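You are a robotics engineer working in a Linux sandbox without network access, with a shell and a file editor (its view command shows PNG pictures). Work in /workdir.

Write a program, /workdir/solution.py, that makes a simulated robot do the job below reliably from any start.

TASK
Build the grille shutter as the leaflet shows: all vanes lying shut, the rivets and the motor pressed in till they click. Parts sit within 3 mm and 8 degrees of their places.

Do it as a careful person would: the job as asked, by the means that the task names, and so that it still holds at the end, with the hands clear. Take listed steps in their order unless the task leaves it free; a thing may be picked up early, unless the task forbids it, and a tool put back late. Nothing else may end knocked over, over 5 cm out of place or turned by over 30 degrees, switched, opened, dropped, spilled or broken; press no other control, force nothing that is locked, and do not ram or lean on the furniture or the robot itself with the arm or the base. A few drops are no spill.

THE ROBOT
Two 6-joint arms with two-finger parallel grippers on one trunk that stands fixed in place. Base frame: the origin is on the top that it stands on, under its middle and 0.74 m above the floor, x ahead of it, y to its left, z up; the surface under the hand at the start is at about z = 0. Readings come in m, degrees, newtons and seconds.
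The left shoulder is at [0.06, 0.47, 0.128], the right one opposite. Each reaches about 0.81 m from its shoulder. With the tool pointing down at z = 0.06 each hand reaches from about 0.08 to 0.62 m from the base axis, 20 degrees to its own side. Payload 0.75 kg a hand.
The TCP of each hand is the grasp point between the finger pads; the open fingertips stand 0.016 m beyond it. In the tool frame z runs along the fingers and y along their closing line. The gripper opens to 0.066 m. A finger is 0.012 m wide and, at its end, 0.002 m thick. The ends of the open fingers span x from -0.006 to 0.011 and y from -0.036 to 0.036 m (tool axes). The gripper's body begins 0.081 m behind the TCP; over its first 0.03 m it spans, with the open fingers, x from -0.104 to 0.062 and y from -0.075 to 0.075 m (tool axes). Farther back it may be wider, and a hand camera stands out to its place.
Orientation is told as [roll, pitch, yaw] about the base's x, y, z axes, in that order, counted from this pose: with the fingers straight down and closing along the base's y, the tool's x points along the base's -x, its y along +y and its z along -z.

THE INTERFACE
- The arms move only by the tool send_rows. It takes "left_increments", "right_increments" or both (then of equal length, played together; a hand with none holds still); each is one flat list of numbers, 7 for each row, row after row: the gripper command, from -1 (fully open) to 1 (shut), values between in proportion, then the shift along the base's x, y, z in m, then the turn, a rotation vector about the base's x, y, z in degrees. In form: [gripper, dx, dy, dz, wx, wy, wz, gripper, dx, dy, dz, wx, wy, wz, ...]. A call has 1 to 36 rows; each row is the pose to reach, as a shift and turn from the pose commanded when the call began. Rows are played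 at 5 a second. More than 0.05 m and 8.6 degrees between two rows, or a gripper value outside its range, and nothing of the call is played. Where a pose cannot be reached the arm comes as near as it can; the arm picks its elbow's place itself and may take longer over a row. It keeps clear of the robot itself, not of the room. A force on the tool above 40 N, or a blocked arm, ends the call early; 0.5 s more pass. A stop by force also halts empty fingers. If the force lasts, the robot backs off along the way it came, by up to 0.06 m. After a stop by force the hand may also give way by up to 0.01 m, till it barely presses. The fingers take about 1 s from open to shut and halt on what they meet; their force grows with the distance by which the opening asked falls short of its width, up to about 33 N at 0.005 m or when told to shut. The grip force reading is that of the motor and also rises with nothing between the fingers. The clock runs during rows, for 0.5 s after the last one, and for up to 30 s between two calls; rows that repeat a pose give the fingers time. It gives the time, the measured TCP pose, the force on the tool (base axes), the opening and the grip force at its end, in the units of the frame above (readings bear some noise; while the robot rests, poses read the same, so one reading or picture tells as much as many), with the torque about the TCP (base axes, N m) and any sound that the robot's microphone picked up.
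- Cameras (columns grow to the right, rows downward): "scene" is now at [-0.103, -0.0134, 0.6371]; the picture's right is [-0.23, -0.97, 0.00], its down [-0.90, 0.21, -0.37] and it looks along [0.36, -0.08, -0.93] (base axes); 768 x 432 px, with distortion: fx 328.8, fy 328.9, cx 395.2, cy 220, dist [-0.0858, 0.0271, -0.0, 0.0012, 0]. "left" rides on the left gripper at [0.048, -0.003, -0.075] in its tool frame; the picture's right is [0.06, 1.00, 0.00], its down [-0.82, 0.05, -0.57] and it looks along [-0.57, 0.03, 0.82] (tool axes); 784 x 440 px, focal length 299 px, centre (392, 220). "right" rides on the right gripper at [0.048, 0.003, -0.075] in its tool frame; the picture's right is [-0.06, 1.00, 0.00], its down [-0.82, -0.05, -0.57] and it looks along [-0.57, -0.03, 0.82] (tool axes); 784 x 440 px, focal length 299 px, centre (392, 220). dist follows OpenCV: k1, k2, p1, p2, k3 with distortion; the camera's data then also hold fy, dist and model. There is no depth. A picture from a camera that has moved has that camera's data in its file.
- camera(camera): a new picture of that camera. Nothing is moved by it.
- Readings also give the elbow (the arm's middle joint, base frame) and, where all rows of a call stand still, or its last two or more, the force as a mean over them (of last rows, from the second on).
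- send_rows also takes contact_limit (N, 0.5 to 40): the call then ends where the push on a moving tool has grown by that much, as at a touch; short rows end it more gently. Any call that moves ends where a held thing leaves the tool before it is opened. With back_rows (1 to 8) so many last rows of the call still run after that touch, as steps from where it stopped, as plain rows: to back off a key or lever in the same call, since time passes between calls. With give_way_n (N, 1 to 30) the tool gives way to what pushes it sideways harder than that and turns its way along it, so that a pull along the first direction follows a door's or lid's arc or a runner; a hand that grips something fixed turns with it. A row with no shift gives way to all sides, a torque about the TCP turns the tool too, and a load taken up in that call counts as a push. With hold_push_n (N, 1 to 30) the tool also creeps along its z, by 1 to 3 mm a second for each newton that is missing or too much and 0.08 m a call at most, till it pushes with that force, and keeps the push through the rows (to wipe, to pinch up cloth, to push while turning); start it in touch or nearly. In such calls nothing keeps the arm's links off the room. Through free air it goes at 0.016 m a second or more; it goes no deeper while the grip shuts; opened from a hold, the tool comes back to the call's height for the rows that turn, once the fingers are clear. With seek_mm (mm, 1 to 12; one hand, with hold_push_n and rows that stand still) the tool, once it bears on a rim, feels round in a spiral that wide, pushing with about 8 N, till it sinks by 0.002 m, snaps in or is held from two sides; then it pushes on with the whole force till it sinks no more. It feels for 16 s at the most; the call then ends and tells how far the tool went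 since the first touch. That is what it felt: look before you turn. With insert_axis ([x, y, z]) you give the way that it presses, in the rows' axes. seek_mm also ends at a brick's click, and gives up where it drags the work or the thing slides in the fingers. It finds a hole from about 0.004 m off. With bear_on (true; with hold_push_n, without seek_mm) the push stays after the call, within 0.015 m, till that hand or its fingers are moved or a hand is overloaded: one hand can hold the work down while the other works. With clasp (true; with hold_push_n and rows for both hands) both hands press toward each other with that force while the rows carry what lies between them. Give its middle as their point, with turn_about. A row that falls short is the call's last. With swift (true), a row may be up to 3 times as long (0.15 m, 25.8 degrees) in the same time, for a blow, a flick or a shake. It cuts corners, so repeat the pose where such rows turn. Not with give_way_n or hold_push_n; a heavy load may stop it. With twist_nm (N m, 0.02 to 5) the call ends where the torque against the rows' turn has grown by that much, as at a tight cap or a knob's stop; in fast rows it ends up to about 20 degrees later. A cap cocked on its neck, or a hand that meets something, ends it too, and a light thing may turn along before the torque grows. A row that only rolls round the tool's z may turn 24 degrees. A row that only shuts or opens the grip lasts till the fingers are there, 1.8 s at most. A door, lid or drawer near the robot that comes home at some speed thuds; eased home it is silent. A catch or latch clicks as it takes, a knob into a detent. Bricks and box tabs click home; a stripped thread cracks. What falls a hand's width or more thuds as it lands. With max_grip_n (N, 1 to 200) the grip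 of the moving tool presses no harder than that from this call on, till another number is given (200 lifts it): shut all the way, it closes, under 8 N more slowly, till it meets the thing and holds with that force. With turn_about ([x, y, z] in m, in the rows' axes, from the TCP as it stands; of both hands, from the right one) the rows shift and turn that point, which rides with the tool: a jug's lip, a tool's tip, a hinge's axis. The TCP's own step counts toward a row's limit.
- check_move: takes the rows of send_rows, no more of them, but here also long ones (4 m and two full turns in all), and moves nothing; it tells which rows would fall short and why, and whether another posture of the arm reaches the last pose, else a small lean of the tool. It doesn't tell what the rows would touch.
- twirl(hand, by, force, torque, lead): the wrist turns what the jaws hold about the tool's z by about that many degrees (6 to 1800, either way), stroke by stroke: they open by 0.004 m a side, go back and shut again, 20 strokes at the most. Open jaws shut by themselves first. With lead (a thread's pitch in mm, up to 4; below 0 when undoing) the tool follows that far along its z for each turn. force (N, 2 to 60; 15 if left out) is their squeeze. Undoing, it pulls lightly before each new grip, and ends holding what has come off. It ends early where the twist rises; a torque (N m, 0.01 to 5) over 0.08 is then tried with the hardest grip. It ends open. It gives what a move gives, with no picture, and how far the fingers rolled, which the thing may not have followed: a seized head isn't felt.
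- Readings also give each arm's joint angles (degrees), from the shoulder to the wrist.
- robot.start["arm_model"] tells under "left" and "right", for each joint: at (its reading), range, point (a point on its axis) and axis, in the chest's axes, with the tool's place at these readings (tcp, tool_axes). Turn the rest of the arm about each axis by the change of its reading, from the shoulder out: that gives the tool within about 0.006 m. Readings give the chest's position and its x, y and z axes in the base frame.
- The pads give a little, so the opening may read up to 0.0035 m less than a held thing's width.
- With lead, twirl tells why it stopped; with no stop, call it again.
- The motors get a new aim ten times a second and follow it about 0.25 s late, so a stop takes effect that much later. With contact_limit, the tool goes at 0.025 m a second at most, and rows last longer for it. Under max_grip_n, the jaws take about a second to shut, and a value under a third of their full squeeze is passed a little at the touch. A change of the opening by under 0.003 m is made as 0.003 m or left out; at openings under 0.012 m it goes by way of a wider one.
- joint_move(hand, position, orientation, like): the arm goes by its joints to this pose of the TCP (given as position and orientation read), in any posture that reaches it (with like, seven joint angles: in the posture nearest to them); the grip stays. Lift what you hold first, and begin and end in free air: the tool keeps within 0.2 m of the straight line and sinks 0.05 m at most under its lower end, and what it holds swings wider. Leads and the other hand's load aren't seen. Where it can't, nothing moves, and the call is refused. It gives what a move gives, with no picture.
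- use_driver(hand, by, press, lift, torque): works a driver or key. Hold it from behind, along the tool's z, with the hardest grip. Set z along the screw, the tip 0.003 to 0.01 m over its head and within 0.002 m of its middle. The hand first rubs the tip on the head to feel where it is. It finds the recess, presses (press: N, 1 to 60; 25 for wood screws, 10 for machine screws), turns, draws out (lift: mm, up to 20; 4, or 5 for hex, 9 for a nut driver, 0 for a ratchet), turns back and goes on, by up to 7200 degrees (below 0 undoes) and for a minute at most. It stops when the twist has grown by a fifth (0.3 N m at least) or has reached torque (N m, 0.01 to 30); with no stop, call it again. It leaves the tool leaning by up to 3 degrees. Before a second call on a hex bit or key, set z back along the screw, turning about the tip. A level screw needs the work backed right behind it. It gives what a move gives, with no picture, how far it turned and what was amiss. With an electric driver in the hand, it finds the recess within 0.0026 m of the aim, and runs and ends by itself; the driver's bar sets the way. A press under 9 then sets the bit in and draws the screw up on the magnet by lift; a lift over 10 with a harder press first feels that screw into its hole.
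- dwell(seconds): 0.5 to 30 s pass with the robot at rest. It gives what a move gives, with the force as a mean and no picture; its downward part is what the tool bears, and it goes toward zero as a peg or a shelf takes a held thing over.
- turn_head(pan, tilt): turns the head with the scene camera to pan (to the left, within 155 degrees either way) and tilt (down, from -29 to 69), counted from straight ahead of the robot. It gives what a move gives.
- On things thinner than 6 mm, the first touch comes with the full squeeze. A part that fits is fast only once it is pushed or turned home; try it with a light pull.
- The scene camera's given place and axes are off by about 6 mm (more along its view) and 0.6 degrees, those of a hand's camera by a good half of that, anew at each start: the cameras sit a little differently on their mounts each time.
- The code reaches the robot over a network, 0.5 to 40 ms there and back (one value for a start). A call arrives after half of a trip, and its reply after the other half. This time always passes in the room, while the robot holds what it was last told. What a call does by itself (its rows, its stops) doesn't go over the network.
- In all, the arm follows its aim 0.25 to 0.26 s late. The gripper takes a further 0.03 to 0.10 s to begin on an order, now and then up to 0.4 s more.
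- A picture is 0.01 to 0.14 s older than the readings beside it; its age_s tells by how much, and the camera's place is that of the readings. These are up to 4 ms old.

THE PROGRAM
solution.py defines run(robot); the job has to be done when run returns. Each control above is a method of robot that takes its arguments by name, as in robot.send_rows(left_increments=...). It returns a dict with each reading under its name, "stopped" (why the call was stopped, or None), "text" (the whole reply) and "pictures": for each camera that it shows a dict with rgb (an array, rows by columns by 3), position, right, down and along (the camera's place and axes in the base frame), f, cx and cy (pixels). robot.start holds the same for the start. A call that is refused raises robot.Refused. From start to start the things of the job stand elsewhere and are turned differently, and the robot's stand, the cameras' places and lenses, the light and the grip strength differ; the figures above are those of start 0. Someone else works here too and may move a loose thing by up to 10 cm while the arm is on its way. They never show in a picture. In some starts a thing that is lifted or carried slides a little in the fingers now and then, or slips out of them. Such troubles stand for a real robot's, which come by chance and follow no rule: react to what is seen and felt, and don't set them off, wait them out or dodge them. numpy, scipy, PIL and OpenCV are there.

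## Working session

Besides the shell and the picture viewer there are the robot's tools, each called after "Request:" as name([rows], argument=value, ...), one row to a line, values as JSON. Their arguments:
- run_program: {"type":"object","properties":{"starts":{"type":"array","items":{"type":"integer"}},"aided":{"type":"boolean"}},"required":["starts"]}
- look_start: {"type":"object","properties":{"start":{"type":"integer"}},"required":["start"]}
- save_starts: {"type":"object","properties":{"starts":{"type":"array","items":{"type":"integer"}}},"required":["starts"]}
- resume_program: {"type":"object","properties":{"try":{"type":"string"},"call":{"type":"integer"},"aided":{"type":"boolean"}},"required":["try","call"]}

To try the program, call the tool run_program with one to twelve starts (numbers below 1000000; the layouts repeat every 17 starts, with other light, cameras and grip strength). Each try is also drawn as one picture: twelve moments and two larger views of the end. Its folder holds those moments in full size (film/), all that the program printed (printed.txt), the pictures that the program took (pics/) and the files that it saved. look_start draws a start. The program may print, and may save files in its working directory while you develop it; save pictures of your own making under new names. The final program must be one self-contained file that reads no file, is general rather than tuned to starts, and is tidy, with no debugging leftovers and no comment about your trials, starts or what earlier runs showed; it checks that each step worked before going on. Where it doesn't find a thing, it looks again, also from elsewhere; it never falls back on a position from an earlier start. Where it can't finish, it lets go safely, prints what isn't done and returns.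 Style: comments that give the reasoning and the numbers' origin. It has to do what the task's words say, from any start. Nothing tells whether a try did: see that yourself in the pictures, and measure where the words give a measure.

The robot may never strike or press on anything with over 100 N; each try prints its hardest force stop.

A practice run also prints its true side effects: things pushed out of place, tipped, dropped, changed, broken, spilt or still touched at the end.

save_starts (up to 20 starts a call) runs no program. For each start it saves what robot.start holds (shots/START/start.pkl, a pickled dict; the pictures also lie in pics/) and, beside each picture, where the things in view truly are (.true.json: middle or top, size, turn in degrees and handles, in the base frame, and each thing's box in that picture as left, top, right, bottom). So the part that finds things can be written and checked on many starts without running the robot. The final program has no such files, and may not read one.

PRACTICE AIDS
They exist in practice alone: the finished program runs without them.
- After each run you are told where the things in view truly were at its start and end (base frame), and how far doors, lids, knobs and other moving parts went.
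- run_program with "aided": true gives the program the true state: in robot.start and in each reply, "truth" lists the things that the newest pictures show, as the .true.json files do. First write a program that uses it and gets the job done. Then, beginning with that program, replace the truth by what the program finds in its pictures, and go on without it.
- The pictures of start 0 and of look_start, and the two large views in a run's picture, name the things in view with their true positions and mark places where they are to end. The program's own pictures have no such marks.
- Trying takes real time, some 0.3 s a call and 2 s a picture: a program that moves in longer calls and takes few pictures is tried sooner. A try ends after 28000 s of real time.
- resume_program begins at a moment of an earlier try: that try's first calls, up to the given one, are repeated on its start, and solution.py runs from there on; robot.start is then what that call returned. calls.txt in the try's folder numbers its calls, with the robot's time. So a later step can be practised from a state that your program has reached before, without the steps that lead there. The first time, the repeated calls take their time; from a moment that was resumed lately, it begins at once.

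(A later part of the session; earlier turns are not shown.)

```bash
            tips = apply(inverse(view.camera) @ tool, finger_points(grip.width + 14, 8))
            pixels = view.project(tips)
            bare = view.expect(pixels, [(kind.solid, T), *self.around(kind, twin)]) == TABLE
            covered = view.colours.distance(TABLE)[view.index(pixels)] > 1.5
            return ((bare & covered & view.inside(pixels)).mean() > 0.25 or any(
                (abs(offset(tool, other)) < 12).all() for other in self.blocked))

        picks = [(grip, twin) for grip in kind.grips for twin in self.holds(kind, arm, grip, T)]
        return [pick for pick in picks if not doubtful(*pick)] or picks

    def plan(self, kind, arm, picks, goals):
        """The first (grip, start, end) that brings a thing to one of the goals, or None."""
        for grip, start in picks:
            ends = list(itertools.islice(
                (end for goal in goals for end in self.holds(kind, arm, grip, goal)), 5))
            if ends and arm.reaches(start @ grip.tool):
                for end in ends:
                    if arm.reaches(end @ grip.tool):
                        return grip, start, end
        return None

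    def spots(self, part, arm, landing):
        """Poses on the bare table that both this arm and the part's own one reach."""
        own, solid = self.arms[part.side], part.kind.solid
        places = np.mgrid[0.1:0.33:0.02, -0.3:0.31:0.02].reshape(2, -1).T
        distances = np.array([norm(places - a.shoulder) for a in (arm, own)])
        places = places[(abs(distances - 0.4) < 0.16).all(0) & (norm(places) > BERTH)]
        spots = []
        for yaw in ALL_ROUND:
            T = turn(z=heading(self.frame) + yaw) @ landing
            outline = apply(T, solid.samples[::5, 0])[:, :2]
            rooms = np.array([self.bench.room(outline + place) for place in places])
            spots += [pose((*places[k], 0)) @ T for k in np.argsort(-rooms)[:9:4]
                      if rooms[k] > 18 * MM]
        return spots

    def workable(self, frame, margin):
        """Whether the arms reach all empty seats of a frame there, give or take some mm."""
        return all(any(self.admits(self.arms[part.side], shift(*d) @ T @ part.kind.grips[0].tool)
                       for T in part.kind.twins(frame @ part.seat))
                   for d in ((-margin, 0), (0, margin), (0, -margin))
                   for part in self.pending()[::-1])

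    # ---- handling

    def grasp(self, kind, arm, grip, T):
        """Measures a thing once more from close by and shuts the fingers on it."""
        tool = T @ grip.tool
        depth = FINGERTIP + (tool[2, 3] - apply(T, kind.solid.corners)[:, 2].max()) / MM / tool[2, 2]
        self.go(arm, raised(backed(tool, depth + 12), 35))
        arm.set_opening(min(66, kind.grips[0].width + 24))
        arm.move(arm.drawn_in(backed(tool, depth + 12)))
        arm.settle(arm.drawn_in(backed(tool, depth + 8)), (2, 2, 3, 1, 1, 1))
        found = fit(arm.look(), kind.solid, T, turned_spread(T, (3, 3, 1, .4, .4, 2)),
                    self.around(kind, T))
        if found.quality < FOUND or norm(offset(T, found.pose)[:3]) > 10:
            raise Setback(f"the {kind.solid.name} is no longer where it lay")
        tool = found.pose @ grip.tool
        arm.set_opening(grip.width + 14)
        self.blocked.append(tool)
        arm.move(backed(tool, 1), stride=8)
        arm.settle(tool, (.8, .8, .9, .6, .6, .8))
        arm.fingers(0)
        held = inverse(arm.tool) @ found.pose
        # The fingers draw the thing to their middle.
        held = shift(y=-(held @ grip.tool)[1, 3] / MM) @ held
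        self.load = Load(kind, arm, grip.width, held, found.pose)
        self.check_grip()
        self.blocked.pop()

    def gripping(self):
        """The pads give by up to 3.5 mm."""
        return bool(self.load) and -4 < self.load.arm.opening / MM - self.load.width < 1

    def check_grip(self):
        if not self.gripping():
            raise Setback(f"the {self.load.kind.solid.name} is not between the fingers")

    def measure_load(self):
        """Finds how the load sits in the fingers, in which it may have slid; returns the view."""
        self.check_grip()
        load, view, fits = self.load, self.load.arm.look(), []
        for slide, swing in ((1, 1), (4, 6), (8, 15), (10, 30)):
            spread = turned_spread(load.held, (slide, 0.5, slide, 1, swing, 1))
            fits.append(fit(view, load.kind.solid, view.tool @ load.held, spread, self.assembly()))
            if fits[-1].quality > 0.8:
                break
        found = max(fits, key=lambda f: f.quality)
        if found.quality < FOUND:
            raise Setback("it sits askew in the fingers")
        load.held = inverse(view.tool) @ found.pose
        return view

    def carry(self, target):
        """A load that is tilted on the way swings, and gets more air under it."""
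        arm = self.load.arm
        swing = norm(arm.tool[:3, 2] - target[:3, 2])
        self.go(arm, target, max(arm.tool[2, 3], target[2, 3]) / MM + 40 * swing)

    def release(self):
        load, self.load = self.load, None
        arm = load.arm
        arm.fingers(max(load.width, arm.opening / MM) + 8)
        arm.move(arm.drawn_in(backed(arm.tool, 25)), stride=8)
        arm.set_opening(66)
        arm.lift(20)

    def lay_down(self, spot):
        arm = self.load.arm
        target = spot @ inverse(self.load.held)
        height = 6 + (STEM if len(self.around(self.load.kind, spot)) > 1 else 0)
        self.carry(raised(target, CARRY))
        arm.move(raised(target, height + 4))
        arm.settle(raised(target, height), (1, 1, 1.5, 1, 1, 2))
        arm.lower(raised(target, 0.5))
        self.release()

    def vantage(self, part, tool):
        """A pose nearer the frame's middle, from which the camera sees past the fingers."""
        return pose(-0.4 * part.seat[1, 3] * self.frame[:3, 1]) @ tool

    def insert(self, part, seat):
        """Lowers the load into its seat, and tries again beside it if it stays on the rim."""
        load, arm, kind = self.load, self.load.arm, part.kind

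        def target(height):
            return raised(self.frame @ seat @ inverse(load.held) @ shift(*nudge), height)

        def measure(spread):
            seen = self.track_frame(self.measure_load(), spread)
            if norm(offset(planned, load.held)[3:]) > 8 and not (
                    self.admits(arm, target(0)) and arm.reaches(target(0))):
                raise Setback("it has slid too far in the fingers")
            return seen

        planned = load.held
        for nudge in ((0, 0), (0, 0), (1.2, 0), (-1.2, 0)):
            self.carry(self.vantage(part, target(kind.entry + 38)))
            if not measure((5, 5, 1.5, .3, .3, 2)):
                raise Setback("the frame is not where it was")
            arm.move(target(kind.entry + 9))
            arm.settle(target(kind.entry + 6), (2, 2, 2, 1, 1, 1))
            measure((.5, .5, .5, .1, .1, .15))
            arm.settle(target(kind.entry + 3), (.45, .6, 1.5, .6, .6, .4))
            arm.lower(target(0.5))
            self.measure_load()
            # Every rim is at least 6 mm high.
            if (abs(offset(self.frame @ seat, arm.tool @ load.held)) < (4, 4, 3.5, 4, 4, 4)).all():
                return
            arm.lift(kind.entry + 10)
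        raise Setback("it does not go into its seat")

    def let_go(self):
        """Puts down what is still held, and leaves both hands open and in free air."""
        load, part = self.load, (self.pending() or PARTS)[0]
        if load and load.kind is not FRAMES:
            kind, arm, T = load.kind, load.arm, load.arm.tool @ load.held
            self.strays[part] = apply(T, kind.solid.middle) * (1, 1, 0) + (0, 0, 15 * MM)
            if self.gripping() and norm(offset(load.origin, T)[:3]) > 3:
                arm.lift(max(0, CARRY + kind.entry - T[2, 3] / MM))
                goals = [load.origin] * (len(self.around(kind, load.origin)) > 1) + [
                    spot for landing in kind.landings for spot in self.spots(part, arm, landing)]
                grip = Grip(inverse(load.held), load.width)
                ends = (end for goal in goals for end in self.holds(kind, arm, grip, goal))
                end = next((end for end in ends if arm.reaches(end @ grip.tool)), load.origin)
                self.strays[part] = apply(end, kind.solid.middle)
                self.lay_down(end)
        if self.load:
            self.release()
        for arm in self.arms.values():
            if arm.tool[2, 3] < 0.09:
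                arm.lift(40)
            arm.set_opening(66)

    # ---- the steps

    def arrange(self):
        """Slides the frame, as little as brings all empty seats well within reach."""
        view, steps = next(self.views_of_frame()), range(-132, 133, 6)
        moves = sorted(itertools.product(steps, steps, range(-40, 41, 4)),
                       key=lambda m: m[0] ** 2 + m[1] ** 2 + (1.7 * m[2]) ** 2)
        goals = (shift(x, y) @ spun(FRAME, self.frame, angle) for x, y, angle in moves)
        goals = list(itertools.islice((T for T in goals if self.workable(T, 8)), 1))
        for arm in (self.arms["right"], self.arms["left"]):
            plan = self.plan(FRAMES, arm, self.picks(FRAMES, arm, self.frame, view), goals)
            if plan:
                self.grasp(FRAMES, arm, *plan[:2])
                target = plan[2] @ inverse(self.load.held)
                arm.move(target, stride=4)
                arm.settle(target, (2, 2, 3, 2, 2, 1.5))
                self.release()
                self.review()
                return
        raise Setback("the frame lies where the arms can't work on it")

    def fetch(self, part):
        """Sets a part in its seat or, if no one grip does for that, lays it down more handily."""
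        kind = part.kind
        found, view = self.locate(part)
        self.strays[part] = apply(found.pose, kind.solid.middle)
        if self.seated(part, found, view):
            return self.accept(part)
        for arm in sorted(self.arms.values(), key=lambda arm: arm.side != part.side):
            picks = self.picks(kind, arm, found.pose, view)
            plan = self.plan(kind, arm, picks, [raised(self.frame @ part.seat, kind.catch)])
            if plan:
                return self.set_in(part, arm, *plan)
            for landing in kind.landings:
                plan = self.plan(kind, arm, picks, self.spots(part, arm, landing))
                if plan:
                    self.grasp(kind, arm, *plan[:2])
                    arm.lift(CARRY)
                    self.strays[part] = apply(plan[2], kind.solid.middle)
                    return self.lay_down(plan[2])
        raise Setback("there is no way to grip it")

    def set_in(self, part, arm, grip, start, end):
        self.grasp(part.kind, arm, grip, start)
        arm.lift(CARRY)
        self.insert(part, inverse(self.frame) @ end)
        self.release()
        self.strays[part] = apply(end, part.kind.solid.middle)
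        self.go(arm, self.vantage(part, arm.tool), 0)
        view = arm.look()
        self.track_frame(view, (2, 2, .5, .1, .1, .7))
        if not self.inspect(part, view):
            raise Setback("it has not stayed in its seat")
        self.accept(part)

    def accept(self, part):
        self.fitted.append(part)
        del self.strays[part]

    def press(self, part):
        """Presses a part home with the shut fingers, which can't slide along it as a grip does."""
        kind, arm = part.kind, self.arms[part.side]
        seat = raised(self.frame @ part.seat, kind.catch)
        tools = (T @ grip.tool
                 for grip in pinches([(0, 0, kind.solid.corners[:, 2].max() / MM)], 0, -.5, (0, 180))
                 for T in self.holds(kind, arm, grip, seat))
        tool = next(filter(arm.reaches, tools), None)
        if tool is None:
            raise Setback("it can't be reached to press it")
        self.go(arm, raised(tool, 20))
        arm.fingers(0)
        arm.move(raised(tool, 8))
        arm.settle(raised(tool, 5), (1, 1, 2, .8, .8, 3))
        arm.lower(tool)
        arm.press()
        arm.lift(30)
        arm.set_opening(66)

    def advance(self):
        """Does the next thing that the first unfinished part needs."""
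        part, before = self.pending()[0], [arm.clicks for arm in self.arms.values()]
        if not self.workable(self.frame, 0 if self.fitted else 4):
            return self.arrange()
        pressing = part in self.fitted
        try:
            (self.press if pressing else self.fetch)(part)
        finally:
            if part.kind.catch and [arm.clicks for arm in self.arms.values()] != before:
                self.clicked.append(part)
        if pressing and part not in self.clicked:
            raise Setback("it has not clicked")

    def build(self):
        """Returns the parts that a last look does not show in their seats."""
        self.robot.turn_head(pan=0, tilt=68)
        # Each arm places the frame a few mm differently; from here on both use the mean.
        frames = [self.calibrate(arm) for arm in self.arms.values()]
        self.frame = between(*frames, 0.5)
        for arm, frame in zip(self.arms.values(), frames):
            arm.base = self.frame @ inverse(frame)
        attempts, shaken = dict.fromkeys(PARTS, 0), False
        while self.pending():
            part = self.pending()[0]
            attempts[part] += 1
            if attempts[part] > 9:
                raise Setback(f"{part.name} could not be fitted")
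            try:
                if shaken:
                    self.let_go()
                    self.review()
                    shaken = False
                self.advance()
            except Setback as why:
                print(f"Trying {part.name} again: {why}")
                shaken = True
        return self.review()


def run(robot):
    job, doubtful = Job(robot), []
    try:
        doubtful = job.build()
    except Setback as why:
        print(f"Giving up: {why}")
    for tidy_up in (job.let_go, *(arm.park for arm in job.arms.values())):
        try:
            tidy_up()
        except Setback as why:
            print(f"Could not clear the hands: {why}")
    undone = [part.name for part in PARTS if part in job.pending() + doubtful]
    print("Not done: " + ", ".join(undone) if undone else "The shutter is built.")
E
python - <<'E'
exec(open('/workdir/dev/ed.py').read())
sub(A,'''        self.planes = []
''','''        # Points well inside it, to tell whether it would be stuck in something else.
        self.core = np.vstack([c + k * (v[::len(v) // 8] - c) for v, (c, _) in
                               zip(self.pieces, self.balls) for k in (0.2, 0.5, 0.8)])
        self.planes = []
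''')
s=open('/workdir/src/z_debug.py').read()
s=s.replace("solid=solid.name,guess","solid=_nm(solid),guess").replace("[(s.name,T) for s,T in others]","[(_nm(s),T) for s,T in others]")
s=s.replace("_fit=fit\n","""_sh=shutter
def shutter(*p):
    s=_sh(*p); s.key=tuple(PARTS.index(x) for x in p); return s
def _nm(s): return getattr(s,'key',s.name)
_fit=fit
""")
s=s.replace("    _log(f'   F{len(_F)}","    if 'recognise' not in _who(): _log(f'   F{len(_F)}")
s=s.replace("round(heading(T))); return _grasp","round(heading(T)),'up',T[2,:3].round(1),'lean %.0f'%(np.arccos(-(T@grip.tool)[2,2])/DEG)); return _grasp")
s=s.replace("_print=print","""_rec=Job.recognise
def _rec2(s,v,kind,point):
    n=len(_F); r=_rec(s,v,kind,point); m=len(_F)-n; del _F[n:]
    _F.append(dict(n=v.n,side=v.side,tool=v.tool,camera=v.camera,opening=v.opening,hue=v.colours.hue,solid=kind.solid.name,guess=pose(point),spread=None,others=[(_nm(a),T) for a,T in s.assembly()],pose=r.pose if r else pose(point),q=r.quality if r else 0,joints=v.joints))
    _log(f'  REC F{n} pic{v.n}',kind.solid.name,m,'fits',(point*1e3).round(),r and 'q%.2f like %.2f'%(r.quality,likeness(v,kind.solid,r.pose,s.around(kind,r.pose))),*(((r.pose[:3,3]*1e3).round(1),round(heading(r.pose)),'up',r.pose[2,:3].round(2)) if r else ())); return r
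Job.recognise=_rec2
_lay=Job.lay_down
def _lay2(s,T): _log('  LAY',(T[:3,3]*1e3).round(),round(heading(T)),'up',T[2,:3].round(1)); return _lay(s,T)
Job.lay_down=_lay2
_print=print""")
s=s.replace("def print(*a): _print(*a);","def print(*a): _print(*[str(x).replace('; the commanded pose is now the measured one','') for x in a]);")
open('/workdir/src/z_debug.py','w').write(s)
s=open('/workdir/dev/lib.py').read()
s=s.replace("SOL={s.name:s for s in list(globals().values()) if isinstance(s,Solid)}","class _S(dict):\n    def __missing__(s,k): return shutter(*[PARTS[i] for i in k])\nSOL=_S({s.name:s for s in list(globals().values()) if isinstance(s,Solid)})")
s+='''
KIND={k.solid.name:k for k in (DRIVES,VANES,BARS,RIVETS,MOTORS)}
def fakejob(others):
    j=Job.__new__(Job); j.assembly=lambda without=None:[o for o in others if o[0] is not SOCKET]; return j
'''
open('/workdir/dev/lib.py','w').write(s)
# likeness as a share of what a perfect match of the thing's plan view would score
cut(B,'''    """How much better the picture's colours''',"    corners = view.project",'''    """How much better a view's colours are explained with the solid there than without it.

    It counts in the solid's outline area as seen from above, so a good match gives about 1.
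    """
''')
sub(B,"    return (without - with_it) * np.prod(high - low) / 40 ** 2","    scale = view.focal / (view.camera[2, 3] - 20 * MM)\n    return (without - with_it) * np.prod(high - low) / (3 * 40 ** 2 * solid.area * scale ** 2)")
sub(A,"        self.balls =","        self.area = ConvexHull(self.corners[:, :2]).volume\n        self.balls =")
E
cat > dev/q2.py <<'E'
exec(open('/workdir/dev/lib.py').read())
import re
for d in ['020_start10','020_start13','020_start6']:
    r=Run(d); L=open(r.d+'/log.txt').read()
    ks=[int(k) for k in re.findall(r'F(\d+) pic\d+ fit_loose<recognise',L)]
    ns=sorted({r.F[k]['n'] for k in ks})
    for n in {'020_start10':ns[:2]+ns[4:9:2],'020_start13':ns[6:8],'020_start6':ns[9:12]}[d]:
        k=[k for k in ks if r.F[k]['n']==n][0]; v,S,g,sp,o=r.args(k); j=fakejob(o); t=time.time()
        f=j.recognise(v,KIND[S.name],apply(g,S.middle))
        print(d,n,S.name,f and ('%.2f %.2f'%(f.quality,likeness(v,S,f.pose,j.around(KIND[S.name],f.pose))),f.pose[:3,3]*1e3,round(heading(f.pose)),f.pose[2,:3]),'%.0fs'%(time.time()-t))
E
sh dev/build.sh; python dev/q2.py
```

```text
020_start10 105 drive vane None 5s
020_start10 144 vane ('1.00 0.73', array([ 54.29, 179.68,   2.  ]), -97, array([-0.  , -0.02,  1.  ])) 4s
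020_start10 257 keeper bar ('1.00 0.66', array([ 100.01, -231.41,    0.32]), -114, array([0.01, 0.02, 1.  ])) 4s
020_start10 322 rivet ('1.00 1.47', array([ 199.27, -224.74,   24.25]), -172, array([-0.  , -0.01,  1.  ])) 0s
020_start10 428 motor ('0.91 1.22', array([ 297.05, -301.15,   -0.39]), -81, array([0., 0., 1.])) 1s
020_start13 349 keeper bar ('1.00 0.53', array([  -9.95, -305.06,    9.51]), -94, array([ 0.  ,  1.  , -0.01])) 4s
020_start13 356 keeper bar ('1.00 0.53', array([ -22.01, -303.66,    9.31]), 86, array([-0.01,  1.  , -0.02])) 4s
020_start6 531 vane ('0.88 0.47', array([ 134.44, -105.57,    8.42]), -119, array([0.04, 0.01, 1.  ])) 5s
020_start6 539 vane None 5s
020_start6 560 vane None 4s
```

```bash
cd /workdir; wc -l src/*.py; cat src/a_geo.py
```

```text
  276 src/a_geo.py
  310 src/b_vision.py
  328 src/c_arm.py
  108 src/d_parts.py
  568 src/e_job.py
   82 src/z_debug.py
 1672 total
"""Builds the grille shutter in the leaflet's order: drive vane, three vanes, two keeper bars,
two rivets, motor.

The fits leave about a millimetre of play, but the arms read their poses several millimetres
and degrees wrong. So the scene camera only says roughly where things lie. Each arm first
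learns its own errors from views of the frame; then every part is measured with the hand's
camera before it is gripped, in the fingers, over its seat and once more after it is let go.

Poses are 4 x 4 matrices in metres. Shapes are written in millimetres.
"""
import itertools
from dataclasses import dataclass
from functools import lru_cache

import cv2
import numpy as np
from scipy.ndimage import grey_closing, grey_opening
from scipy.optimize import least_squares
from scipy.spatial import ConvexHull
from scipy.spatial.transform import Rotation

MM = 0.001
DEG = np.pi / 180
MM_DEG = np.repeat([MM, DEG], 3)


class Setback(Exception):
    """A step did not work out. It may be tried again after a fresh look."""


# ---------------------------------------------------------------------------------- poses

def pose(position=(0, 0, 0), rotation=np.eye(3)):
    T = np.eye(4)
    T[:3, :3], T[:3, 3] = rotation, position
    return T


def motion(d):
    """Pose from a shift (m) and a rotation vector (rad)."""
    return pose(d[:3], cv2.Rodrigues(np.array(d[3:], float))[0])


def shift(x=0, y=0, z=0):
    """A shift in millimetres."""
    return pose(np.array([x, y, z]) * MM)


def turn(x=0, y=0, z=0):
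    """A turn by a rotation vector in degrees."""
    return motion(np.array([0, 0, 0, x, y, z]) * DEG)


def inverse(T):
    return pose(-T[:3, :3].T @ T[:3, 3], T[:3, :3].T)


def apply(T, points):
    return points @ T[:3, :3].T + T[:3, 3]


def rotvec(R):
    return Rotation.from_matrix(R).as_rotvec()


def offset(A, B):
    """Where B lies as seen from A: three millimetres and three degrees."""
    D = inverse(A) @ B
    return np.r_[D[:3, 3], rotvec(D[:3, :3])] / MM_DEG


def difference(A, B):
    """The shift (m) and turn (rad) from A to B, along the base's axes."""
    return np.r_[B[:3, 3] - A[:3, 3], rotvec(B[:3, :3] @ A[:3, :3].T)]


def heading(T):
    """Direction of a pose's x axis over the table, in degrees."""
    return np.arctan2(T[1, 0], T[0, 0]) / DEG


def norm(v):
    return np.linalg.norm(v, axis=-1)


# --------------------------------------------------------------------------------- shapes

# Colours as ranges of log brightness, log red/green and log blue/yellow, each counted from the
# table top's value. That takes out a camera's exposure and colour cast.
COLOURS = {
    "table": ((-0.6, 0.15), (-0.02, 0.03), (-0.04, 0.03)),
    "black": ((-9.0, -0.8), (-0.12, 0.10), (-0.15, 0.25)),
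    "hole": ((-9.0, -0.3), (-0.12, 0.10), (-0.15, 0.25)),
    "grey": ((-0.7, -0.05), (-0.11, -0.02), (0.12, 0.25)),
    "white": ((0.05, 0.7), (-0.10, 0.0), (0.09, 0.27)),
    "yellow": ((-1.3, 0.2), (-0.02, 0.30), (-3.0, -0.35)),
    "green": ((-1.4, 0.2), (-0.35, -0.09), (-1.2, -0.2)),
    "red": ((-1.6, 0.05), (0.4, 2.0), (-0.8, 0.35)),
    "blue": ((-1.5, 0.0), (-0.7, -0.2), (0.45, 1.3)),
}
COLOUR_NAMES = list(COLOURS)
COLOUR_NOISE = np.array([0.12, 0.04, 0.035], np.float32)
TABLE = COLOUR_NAMES.index("table")


def box(x0, x1, y0, y1, z0, z1):
    return np.array(list(itertools.product((x0, x1), (y0, y1), (z0, z1))), float)


def lathe(x, y, rings, sides=24):
    """Corners of an upright round piece; rings are (height, radius)."""
    a = np.arange(sides) * 2 * np.pi / sides
    return np.vstack([np.c_[x + r * np.cos(a), y + r * np.sin(a), np.full(sides, z)]
                      for z, r in rings])


class Solid:
    """A thing made of convex pieces, each given as (colour, corners)."""

    def __init__(self, name, pieces, spacing=2):
        self.name = name
        self.colours = [COLOUR_NAMES.index(colour) for colour, _ in pieces]
        self.pieces = [corners * MM for _, corners in pieces]
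        self.corners = np.vstack(self.pieces)
        self.middle = (self.corners.min(0) + self.corners.max(0)) / 2
        self.area = ConvexHull(self.corners[:, :2]).volume
        self.balls = [(v.mean(0), norm(v - v.mean(0)).max()) for v in self.pieces]
        # Points well inside it, to tell whether it would be stuck in something else.
        self.core = np.vstack([c + k * (v[::len(v) // 8] - c) for v, (c, _) in
                               zip(self.pieces, self.balls) for k in (0.2, 0.5, 0.8)])
        self.planes = []
        samples = []
        for v in self.pieces:
            hull = ConvexHull(v)
            faces = hull.equations
            self.planes.append(faces[np.unique(faces.round(5) + 0.0, True, axis=0)[1]])
            for f, k in np.argwhere(hull.neighbors > np.arange(len(faces))[:, None]):
                normals = faces[[f, hull.neighbors[f, k]], :3]
                if normals[0] @ normals[1] < 0.9999:
                    a, b = v[np.delete(hull.simplices[f], k)]
                    n = max(1, round(norm(b - a) / (spacing * MM)))
                    samples += [(a + (b - a) * (i + 0.5) / n, (b - a) / norm(b - a), *normals)
                                for i in range(n)]
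        self.samples = np.array(samples)

    def edges(self, eye):
        """Points on outlines and sharp creases that face the eye, and the edges' directions."""
        point, along, n1, n2 = self.samples.transpose(1, 0, 2)
        front1, front2 = ((eye - point) * n1).sum(1) > 0, ((eye - point) * n2).sum(1) > 0
        keep = (front1 != front2) | (front1 & ((n1 * n2).sum(1) < 0.8))
        return point[keep], along[keep]


def intrusion(points, bodies):
    """How many mm the deepest of the points lies in the table or in one of the (solid, pose)s."""
    depth = -points[:, 2].min()
    for solid, T in bodies:
        local = apply(inverse(T), points)
        for planes in solid.planes:
            depth = max(depth, -(local @ planes[:, :3].T + planes[:, 3]).max(1).min())
    return depth / MM


def cast(camera, rays, bodies):
    """Depth, surface normal and colour of what rays from a camera meet among (solid, pose)s."""
    depth = np.full(len(rays), np.inf)
    normal = np.tile([0.0, 0.0, 1.0], (len(rays), 1))
    colour = np.full(len(rays), TABLE)
    length2 = (rays * rays).sum(1)
    for solid, T in bodies:
        local = inverse(T) @ camera
        eye, D = local[:3, 3], rays @ local[:3, :3].T
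        for planes, (centre, radius), paint in zip(solid.planes, solid.balls, solid.colours):
            c = centre - eye
            j = np.flatnonzero(c @ c - (D @ c) ** 2 / length2 < radius ** 2)
            if not len(j):
                continue
            slope = D[j] @ planes[:, :3].T + 1e-15
            t = -(planes[:, :3] @ eye + planes[:, 3]) / slope
            entries = np.where(slope < 0, t, -np.inf)
            entry, leave = entries.max(1), np.where(slope < 0, np.inf, t).min(1)
            hit = (entry > 0) & (entry < leave) & (entry < depth[j])
            depth[j[hit]], colour[j[hit]] = entry[hit], paint
            normal[j[hit]] = planes[entries[hit].argmax(1), :3] @ T[:3, :3].T
    return depth, normal, colour


# All sizes below were measured on the parts with the hand cameras. The frame's x runs along
# its rails, away from the motor's end, and its y toward the motor's tray.
PITCH = 44
NOTCHES = [-81 + PITCH * k for k in range(4)]
RAIL_Y, RAIL_TOP, NOTCH_FLOOR, PIN_TOP = 62, 19.6, 9.8, 28.5
RIVET_X, END_BAR_X = -15, 96
TRAY_Y, TRAY_FLOOR, TRAY_TOP = 88.1, 4.2, 10.2
BAR_TOP, STEM, HOLDER_TOP = 12, 20, 26


def frame_pieces():
    inner, outer, end, hole = 53.9, 70, 102.8, 3.8
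    pieces = [box(s * 89.3, s * end, -inner, inner, 0, RAIL_TOP) for s in (-1, 1)]
    for s in (-1, 1):
        y0, y1 = s * inner, s * outer
        pieces.append(box(-end, end, y0, y1, 0, NOTCH_FLOOR))
        # The rail's upper half is cut by the notches, whose mouths flare, and the rivet's hole.
        cuts = sorted([(-end, -end), (end, end)]
                      + [(RIVET_X + d * hole,) * 2 for d in (-1, 1)]
                      + [(x + d * 4, x + d * 5.3) for x in NOTCHES for d in (-1, 1)])
        for (x0, top0), (x1, top1) in zip(cuts[::2], cuts[1::2]):
            pieces.append(np.vstack([box(x0, x1, y0, y1, NOTCH_FLOOR, RAIL_TOP - 2),
                                     box(top0, top1, y0, y1, RAIL_TOP, RAIL_TOP)]))
        pieces += [box(RIVET_X - hole, RIVET_X + hole, y, s * (RAIL_Y + d * hole),
                       NOTCH_FLOOR, RAIL_TOP) for y, d in ((y0, -1), (y1, 1))]
        # Ledges on which the shut blades rest, and the pins for the keeper bar.
        pieces += [box(x + 22.2, x + 35.8, s * 45.1, y0, 0, NOTCH_FLOOR) for x in NOTCHES]
        pieces += [lathe(RIVET_X + d * PITCH, s * RAIL_Y,
                         [(RAIL_TOP, 2.85), (25.6, 2.85), (PIN_TOP, 1.5)], 12) for d in (-1, 1)]
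    pieces += [box(-106.8, -55.2, outer, 109.2, 0, TRAY_FLOOR),
               box(-106.8, -103.8, outer, 109.2, TRAY_FLOOR, TRAY_TOP),
               box(-58.2, -55.2, outer, 109.2, TRAY_FLOOR, TRAY_TOP),
               box(-103.8, -58.2, 106.2, 109.2, TRAY_FLOOR, TRAY_TOP)]
    return [("black", corners) for corners in pieces]


def vane_pieces(colour, front):
    """Rib, blade and the two stubs, of which the front one is longer on the drive vane."""
    stubs = [lathe(0, 3.5, [(a, 3.5), (b, 3.5)])[:, [0, 2, 1]]
             for a, b in ((-69, -53), (53, front))]
    rib, blade = box(-6, 6, -53, 53, 1.2, 18), box(6, 36, -53, 53, 1.2, 4)
    return [(colour, corners) for corners in (rib, blade, *stubs)]


FRAME = Solid("frame", frame_pieces(), 3)
DRIVE = Solid("drive vane", vane_pieces("yellow", 83))
VANE = Solid("vane", vane_pieces("grey", 69))
BAR = Solid("keeper bar", [("white", box(-80, 80, -8, 8, 0, BAR_TOP))]
            + [("hole", lathe(x, 0, [(-0.02, r), (BAR_TOP + 0.02, r)]))
               for x, r in ((-PITCH, 3.55), (0, 4.2), (PITCH, 3.55))])
RIVET = Solid("rivet", [("red", lathe(0, 0, [(0, 8), (9.5, 8), (12, 6.7)])),
                        ("red", lathe(0, 0, [(-STEM, 1.8), (4 - STEM, 3.5), (0, 3.5)]))], 1)
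MOTOR = Solid("motor", [
    ("green", np.vstack([box(-22, 22, -15.5, 15.5, 15.5, 34.5), box(-20.5, 20.5, -17, 17, 15.5, 34.5),
                         box(-20.5, 20.5, -15.5, 15.5, 14, 36)])),
    ("green", box(-22, -4.5, -17, 17, 1.8, 14)),
    ("green", box(4.5, 22, -17, 17, 1.8, 14)),
    ("black", box(-4.5, 4.5, 0, 16, 1.8, 14)),
    ("black", box(-8.8, 8.8, 17, 28.7, 18.5, 29.3)),
    ("white", box(-17, 17, -10, 10, 35, 36.02))], 1.5)
# As much of the holder as lies round one rivet, in the rivet's axes.
SOCKET = Solid("holder", [("blue", box(-20, 20, -20, 20, -HOLDER_TOP, 0))])

FINGERTIP, PAD_X = 16.3, 3.2  # where the middle of the fingers' ends lies in the tool's axes


def finger_pieces(opening):
    """The two wedges of the fingers, then their two knuckles, in the tool's axes."""
    wedge = np.vstack([box(-1.5, 8.25, 0, 2.4, FINGERTIP, FINGERTIP),
                       box(-34.45, 26.95, 9.1, 40.9, -75, -75)])
    knuckle = lathe(20, -54, [(7, 11.5), (26, 11.5)], 12)[:, [0, 2, 1]]
    return [("black", (corners + (0, opening / 2, 0)) * (1, side, 1))
            for corners in (wedge, knuckle) for side in (-1, 1)]


OPEN_FINGERS = Solid("fingers", finger_pieces(66)[:2], 1)
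# Points along the edges of the gripper's body, of its camera and of the wrist behind them.
HAND_BODY = Solid("hand", [("black", corners) for corners in (
    box(-104, 62, -75, 75, -111, -81), box(50, 66, -24, 24, -81, -62),
    box(-45, 45, -45, 45, -245, -111))], 15).samples[:, 0]
FINGER_EDGES = Solid("fingers", finger_pieces(2)[:2], 4).samples[:, 0]


def finger_points(opening, length):
    """Points along the edges of the fingers' last millimetres."""
    points = FINGER_EDGES[FINGER_EDGES[:, 2] > (FINGERTIP - length) * MM]
    return points + np.sign(points) * (0, (opening / 2 - 1) * MM, 0)
```

```bash
cd /workdir; cat src/b_vision.py
```

```text
# --------------------------------------------------------------------------------- seeing

def camera_pose(picture):
    axes = np.c_[picture["right"], picture["down"], picture["along"]]
    return pose(picture["position"], Rotation.from_matrix(axes).as_matrix())


class Colours:
    """Tells how well each pixel of a picture matches the colours of the job."""

    def __init__(self, rgb, table_hue=None, shade=0.0):
        self.shade = np.float32([shade, 0, 0])
        r, g, b = cv2.split(np.log(cv2.GaussianBlur(rgb.astype(np.float32), (0, 0), 0.8) + 8))
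        values = np.dstack([(r + g + b) / 3, r - g, b - (r + g) / 2])
        # The table is the commonest hue in the brighter part of the picture.
        bright = values[::3, ::3].reshape(-1, 3)
        bright = bright[bright[:, 0] >= np.median(bright[:, 0])]
        self.hue = table_hue
        if table_hue is None:
            hues = bright[bright[:, 2] <= np.percentile(bright[:, 2], 60), 1:]
            self.hue = max(hues[::len(hues) // 60], key=lambda h: (norm(hues - h) < 0.025).sum())
        miss = norm(bright[:, 1:] - self.hue)
        level = np.percentile(bright[miss <= max(0.04, np.percentile(miss, 1)), 0], 60)
        self.values = values - np.float32([level, *self.hue])
        self.cache = {}

    def distance(self, colour):
        if colour not in self.cache:
            low, high = np.float32(COLOURS[COLOUR_NAMES[colour]]).T
            excess = self.values - self.values.clip(low - self.shade, high)
            self.cache[colour] = norm(excess / COLOUR_NOISE)
        return self.cache[colour]

    def share(self, colour, *rivals):
        """1 where a pixel has the colour, 0 where it has a rival's, little where it has none."""
        rival = np.minimum(np.min([self.distance(r) for r in rivals], axis=0), 3) + 0.05
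        return rival ** 2 / (rival ** 2 + (self.distance(colour) + 0.05) ** 2)

    def contrast(self, a, b):
        """A picture that is higher by about 1 where it has colour a than where it has b."""
        if (a, b) not in self.cache:
            lighter = COLOURS[COLOUR_NAMES[a]][0][1] - COLOURS[COLOUR_NAMES[b]][0][1]
            order = np.sign(lighter) * (abs(lighter) > 0.6)
            self.cache[a, b] = np.float32((self.share(a, b) - self.share(b, a)) / 2
                                          + 0.3 * order * self.values[..., 0])
        return self.cache[a, b]


class View:
    """A picture from a hand's camera, with the arm's posture and the fingers in front of it."""

    def __init__(self, picture, joints, tool, mount, opening, table_hue):
        self.image = cv2.GaussianBlur(picture["rgb"].astype(np.float32), (0, 0), 0.6)
        # The hand's own shadow takes up to half of the light.
        self.colours = Colours(picture["rgb"], table_hue, shade=0.6)
        self.picture, self.focal = picture, picture["f"]
        self.centre = np.array([picture["cx"], picture["cy"]]) - 0.5
        self.joints, self.tool, self.camera = joints, tool, tool @ mount
        self.hand = Solid("hand", finger_pieces(opening / MM), 100)

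    def project(self, points):
        return self.focal * points[..., :2] / np.maximum(points[..., 2:], MM) + self.centre

    def rays(self, pixels):
        return np.c_[(pixels - self.centre) / self.focal, np.ones(len(pixels))]

    def expect(self, pixels, bodies):
        """The colours that these (solid, pose)s and the hand would give the pixels."""
        return cast(self.camera, self.rays(pixels), [*bodies, (self.hand, self.tool)])[2]

    def inside(self, pixels):
        return (abs(pixels - self.centre) < self.centre - 3).all(-1)

    def index(self, pixels):
        rows, columns = self.image.shape[:2]
        return ((pixels[..., 1] + 0.5).clip(0, rows - 1).astype(int),
                (pixels[..., 0] + 0.5).clip(0, columns - 1).astype(int))


class Outline:
    """The edges that a view should show of a solid at a pose, with the colours either side."""

    def __init__(self, view, solid, T, others):
        self.view = view
        M = inverse(view.camera) @ T
        points, along = solid.edges(inverse(M)[:3, 3])
        keep = view.inside(view.project(apply(M, points)))
        points, along = points[keep], along[keep]
        seen = apply(M, points)
        pixels = view.project(seen)
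        tangent = view.project(apply(M, points + 1e-4 * along)) - pixels
        across = tangent[:, ::-1] * (-1, 1) / (norm(tangent)[:, None] + 1e-12)

        # An edge counts if nothing hides it and no second edge blurs into it.
        probes = np.vstack([pixels + k * across for k in (-1.6, -0.1, 0.1, 1.6)])
        bodies = [(solid, T), *others] + [(view.hand, view.tool)] * (solid is not OPEN_FINGERS)
        depth, normal, colour = (a.reshape(4, len(pixels), *a.shape[1:])
                                 for a in cast(view.camera, view.rays(probes), bodies))

        def alike(i, j, cosine):
            return (colour[i] == colour[j]) & ((normal[i] * normal[j]).sum(1) > cosine)

        keep = (alike(0, 1, 0.72) & alike(2, 3, 0.72) & ~alike(1, 2, 0.85)
                & (depth[1:3].min(0) > seen[:, 2] - 1.5 * MM))
        self.points, self.pixels, self.across = points[keep], pixels[keep], across[keep]
        self.before, self.after = colour[1, keep], colour[2, keep]
        self.contrasting = self.before != self.after

        # Pixels that each edge moves across itself per small motion of the solid.
        seen = seen[keep]
        lever = np.c_[self.across, -(self.across * seen[:, :2]).sum(1) / seen[:, 2]]
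        lever = view.focal * lever / seen[:, 2:] @ M[:3, :3]
        self.jacobian = np.c_[lever, np.cross(self.points, lever)]

    def colour_pairs(self):
        for a, b in sorted(set(zip(self.before, self.after))):
            if a != b:
                yield (self.before == a) & (self.after == b), self.view.colours.contrast(a, b)

    def search(self, reach):
        """Finds each edge within reach pixels across it; returns its shift and a weight."""
        steps = np.arange(-reach - 3, reach + 3.1, 0.5)
        lines = self.pixels[:, None] + steps[:, None] * self.across[:, None]
        along = self.across[:, None, ::-1] * (1, -1)

        def sample(image, where):
            return cv2.remap(image, where.astype(np.float32), None, cv2.INTER_CUBIC,
                             borderMode=cv2.BORDER_REPLICATE)

        profile = sum(sample(self.view.image, lines + k * along) for k in (-1, 0, 1)) / 3
        slope = norm(profile[:, 6:-4] - profile[:, 4:-6]) / np.sqrt(3)
        left, middle, right = slope[:, :-2], slope[:, 1:-1], slope[:, 2:]
        # Creases within one colour are easily mistaken, so they count only at close range.
        belief = np.full(middle.shape, 0.6 if reach < 4 else 0.05)
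        for rows, contrast in self.colour_pairs():
            c = sample(contrast, lines[rows])
            belief[rows] = (c[:, :-12] + c[:, 3:-9] - c[:, 9:-3] - c[:, 12:]) / 2
        belief = belief.clip(0.02, 0.6) / 0.6
        score = (((middle > left) & (middle >= right)) * np.sqrt(middle) * belief
                 * self.view.inside(lines[:, 6:-6])
                 * np.exp(-0.5 * (steps[6:-6] / reach) ** 2))
        best = np.arange(len(score)), score.argmax(1)
        bend = np.maximum((2 * middle - left - right)[best], 1e-6)
        found = steps[6:-6][best[1]] + (0.25 * (right - left)[best] / bend).clip(-0.5, 0.5)
        return found, (score[best] > 0) * belief[best] * ((middle[best] - 2) / 8).clip(0, 1)


def rough_fit(view, solid, guess, spread, others):
    """Tries a cloud of poses and draws it in on those with the right colours along the edges."""
    outline = Outline(view, solid, guess, others)
    chosen = np.flatnonzero(outline.contrasting)
    if len(chosen) < 8:
        return guess
    chosen = chosen[np.linspace(0, len(chosen) - 1, min(len(chosen), 110)).astype(int)]
    layer, layers = np.zeros(len(outline.points), int), []
    for rows, contrast in outline.colour_pairs():
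        layer[rows] = len(layers)
        layers.append(contrast)
    layers, layer = np.array(layers), layer[chosen]
    points, across = outline.points[chosen], outline.across[chosen]
    M = inverse(view.camera) @ guess
    random = np.random.default_rng(0)
    best = np.zeros((1, 6))
    for count, scatter, gap in ((2500, 1, 7), (800, 0.35, 6), (600, 0.18, 4), (500, 0.08, 3)):
        cloud = best[random.integers(len(best), size=count)]
        cloud = np.vstack([best, cloud + scatter * random.standard_normal((count, 6))])
        d = cloud * spread
        R = Rotation.from_rotvec(d[:, 3:]).as_matrix()
        pixels = view.project(apply(M, points @ R.transpose(0, 2, 1) + d[:, None, :3]))
        score = sum(-k * layers[(layer, *view.index(pixels + k * gap * across))] for k in (-1, 1))
        best = cloud[np.argsort(0.003 * (cloud ** 2).sum(1) - score.mean(1))[:15]]
    return guess @ motion(best[0] * spread)


@dataclass
class Fit:
    pose: np.ndarray
    quality: float = 0.0           # share of the expected outline that was found
    information: np.ndarray = None  # inverse covariance, in the solid's own axes


def fit(view, solid, guess, spread, others=()):
    """Fits a solid's edges to a view. spread: how far off the guess may be (3 mm, 3 degrees)."""
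    spread = np.array(spread) * MM_DEG
    if solid is RIVET:
        spread[5] = 1e-4  # its turn about the stem can't be seen
    T = rough_fit(view, solid, guess, spread, others)
    for reach in (9, 6, 4, 3, 2, 2):
        outline = Outline(view, solid, T, others)
        if len(outline.points) < 20 or not outline.contrasting.any():
            return Fit(guess)
        found, trust = outline.search(reach)
        J, pull = outline.jacobian, offset(T, guess) * MM_DEG / spread ** 2
        d = np.zeros(6)
        for k in range(6):
            weight = trust / (1 + ((found - J @ d) * (1 + 0.7 * k) / reach) ** 2)
            information = J.T @ (J * weight[:, None])
            d = np.linalg.solve(information + np.diag(spread ** -2), J.T @ (weight * found) + pull)
        T = T @ motion(d)
    matched = (abs(found - J @ d) < 1.3) & (trust > 0.15)
    return Fit(T, max(matched[outline.contrasting].mean(), matched.mean()), information)


def likeness(view, solid, T, others):
    """How much better a view's colours are explained with the solid there than without it.

    It counts in the solid's outline area as seen from above, so a good match gives about 1.
    """
    corners = view.project(apply(inverse(view.camera) @ T, solid.corners))
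    low, high = corners.min(0), corners.max(0)
    pixels = low + np.indices((40, 40)).reshape(2, -1).T / 39 * (high - low)
    pixels = pixels[view.inside(pixels)]
    misfit = np.minimum(3, [view.colours.distance(k)[view.index(pixels)]
                            for k in range(len(COLOURS))])
    without, with_it = (misfit[view.expect(pixels, bodies), np.arange(len(pixels))].sum()
                        for bodies in (others, [(solid, T), *others]))
    scale = view.focal / (view.camera[2, 3] - 20 * MM)
    return (without - with_it) * np.prod(high - low) / (3 * 40 ** 2 * solid.area * scale ** 2)


class Overview:
    """A picture redrawn as a map of the table, true to scale at one height."""

    CELL = 2 * MM

    def __init__(self, picture, camera, height, middle=(0.13, 0), size=(350, 520), hue=None):
        cells = np.indices(size).reshape(2, -1).T
        self.size, self.corner = size, middle - np.multiply(size, self.CELL / 2)
        self.places = (self.corner + cells * self.CELL).reshape(*size, 2)
        points = np.c_[self.places.reshape(-1, 2), np.full(len(cells), height)]
        seen = apply(inverse(camera), points)
        x, y = seen[:, :2].T / np.maximum(seen[:, 2], MM)
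        k1, k2, p1, p2, k3 = picture.get("dist", np.zeros(5))
        r2 = x * x + y * y
        radial = 1 + r2 * (k1 + r2 * (k2 + r2 * k3))
        u = picture["f"] * (x * radial + 2 * p1 * x * y + p2 * (r2 + 2 * x * x))
        v = picture.get("fy", picture["f"]) * (y * radial + 2 * p2 * x * y + p1 * (r2 + 2 * y * y))
        pixels = np.float32(np.c_[u + picture["cx"], v + picture["cy"]] - 0.5)
        self.colours = Colours(cv2.remap(picture["rgb"], pixels.reshape(*size, 2), None,
                                         cv2.INTER_LINEAR), hue)

    def find(self, solid, rest, area=1, crowding=1):
        """Places where the solid may lie in the attitude rest, as (score, pose), best first."""
        def share(name):
            # Seen from afar under the lamps, the black frame shines as light as a grey vane.
            alike = {name, "hole", "grey" if name == "black" else name}
            return self.colours.share(COLOUR_NAMES.index(name), *(
                k for k, rival in enumerate(COLOUR_NAMES) if rival not in alike))

        shares = {k: share(COLOUR_NAMES[k]) for k in set(solid.colours)}
        cluttered = (shares[solid.colours[0]]
                     + crowding * (self.colours.distance(TABLE) / 2).clip(0, 1)) / 2
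        rest = pose(apply(rest, solid.middle) * (-1, -1, 0)) @ rest
        extent = abs(apply(rest, solid.corners)[:, :2]).max(0)
        half = int(norm(extent) / self.CELL) + 7
        angles, scores = np.arange(-180, 180, 7.5), []
        for angle in angles:
            paint = np.zeros((2 * half + 1, 2 * half + 1), np.uint8)
            for corners, colour in zip(solid.pieces, solid.colours):
                cells = apply(turn(z=angle) @ rest, corners)[:, 1::-1] / self.CELL + half
                hull = cv2.convexHull((cells * 8).round().astype(np.int32))
                cv2.fillConvexPoly(paint, hull, colour, shift=3)
            # A thing has its own colours inside and mostly bare table in a ring around it.
            body = np.float32(paint != TABLE)
            ring = cv2.dilate(body, np.ones((11, 11))) - cv2.dilate(body, np.ones((5, 5)))
            scores.append(sum(cv2.filter2D(shares[k], -1, (paint == k) / body.sum())
                              for k in shares) - cv2.filter2D(cluttered, -1, ring / ring.sum()))
        best, which = np.max(scores, axis=0) * area, np.argmax(scores, axis=0)
        found = []
        while best.max() > 0.15 and len(found) < 6:
            cell = np.unravel_index(best.argmax(), self.size)
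            place = pose((*self.places[cell], 0)) @ turn(z=angles[which[cell]])
            found.append((best[cell], place @ rest))
            apart = abs((self.places - place[:2, 3]) @ place[:2, :2])
            best[(apart < 1.7 * extent).all(2)] = 0
        return found


class Bench(Overview):
    """Where the table is bare, and where the leaflet and the bins wall it off."""

    TALLEST = 48 * MM  # no loose thing is higher than the finished shutter
    WALL_SLOPE = 0.7   # the leaflet leans back by 35 degrees

    def __init__(self, picture):
        super().__init__(picture, camera_pose(picture), 0)
        bare = cv2.morphologyEx(np.uint8(self.colours.distance(TABLE) < 1), cv2.MORPH_OPEN,
                                np.ones((5, 5)))
        self.distances = cv2.distanceTransform(bare, cv2.DIST_L2, 3) * self.CELL
        # The table's two ends for each y; notches no wider than a part (85 cells) are parts.
        x = self.places[..., 0]
        self.wall = grey_closing(np.where(bare, x, -1).max(0), 85, mode="nearest")
        self.area = ((x > grey_opening(np.where(bare, x, 1).min(0), 85)) & (x < self.wall)
                     & (norm(self.places) > 30 * MM))

    def cells(self, points):
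        cells = np.rint((points[:, :2] - self.corner) / self.CELL).astype(int)
        return tuple(cells.clip(0, np.subtract(self.size, 1)).T)

    def room(self, points):
        """The least width of bare table round these points."""
        return self.distances[self.cells(points)].min(initial=1)

    def clears(self, points):
        """Whether the points keep off the table, the things on it and the wall."""
        x, _, z = points.T
        return ((x < self.wall[self.cells(points)[1]] + self.WALL_SLOPE * z).all()
                and z.min() > 6 * MM and self.room(points[z < self.TALLEST]) > 0)
```

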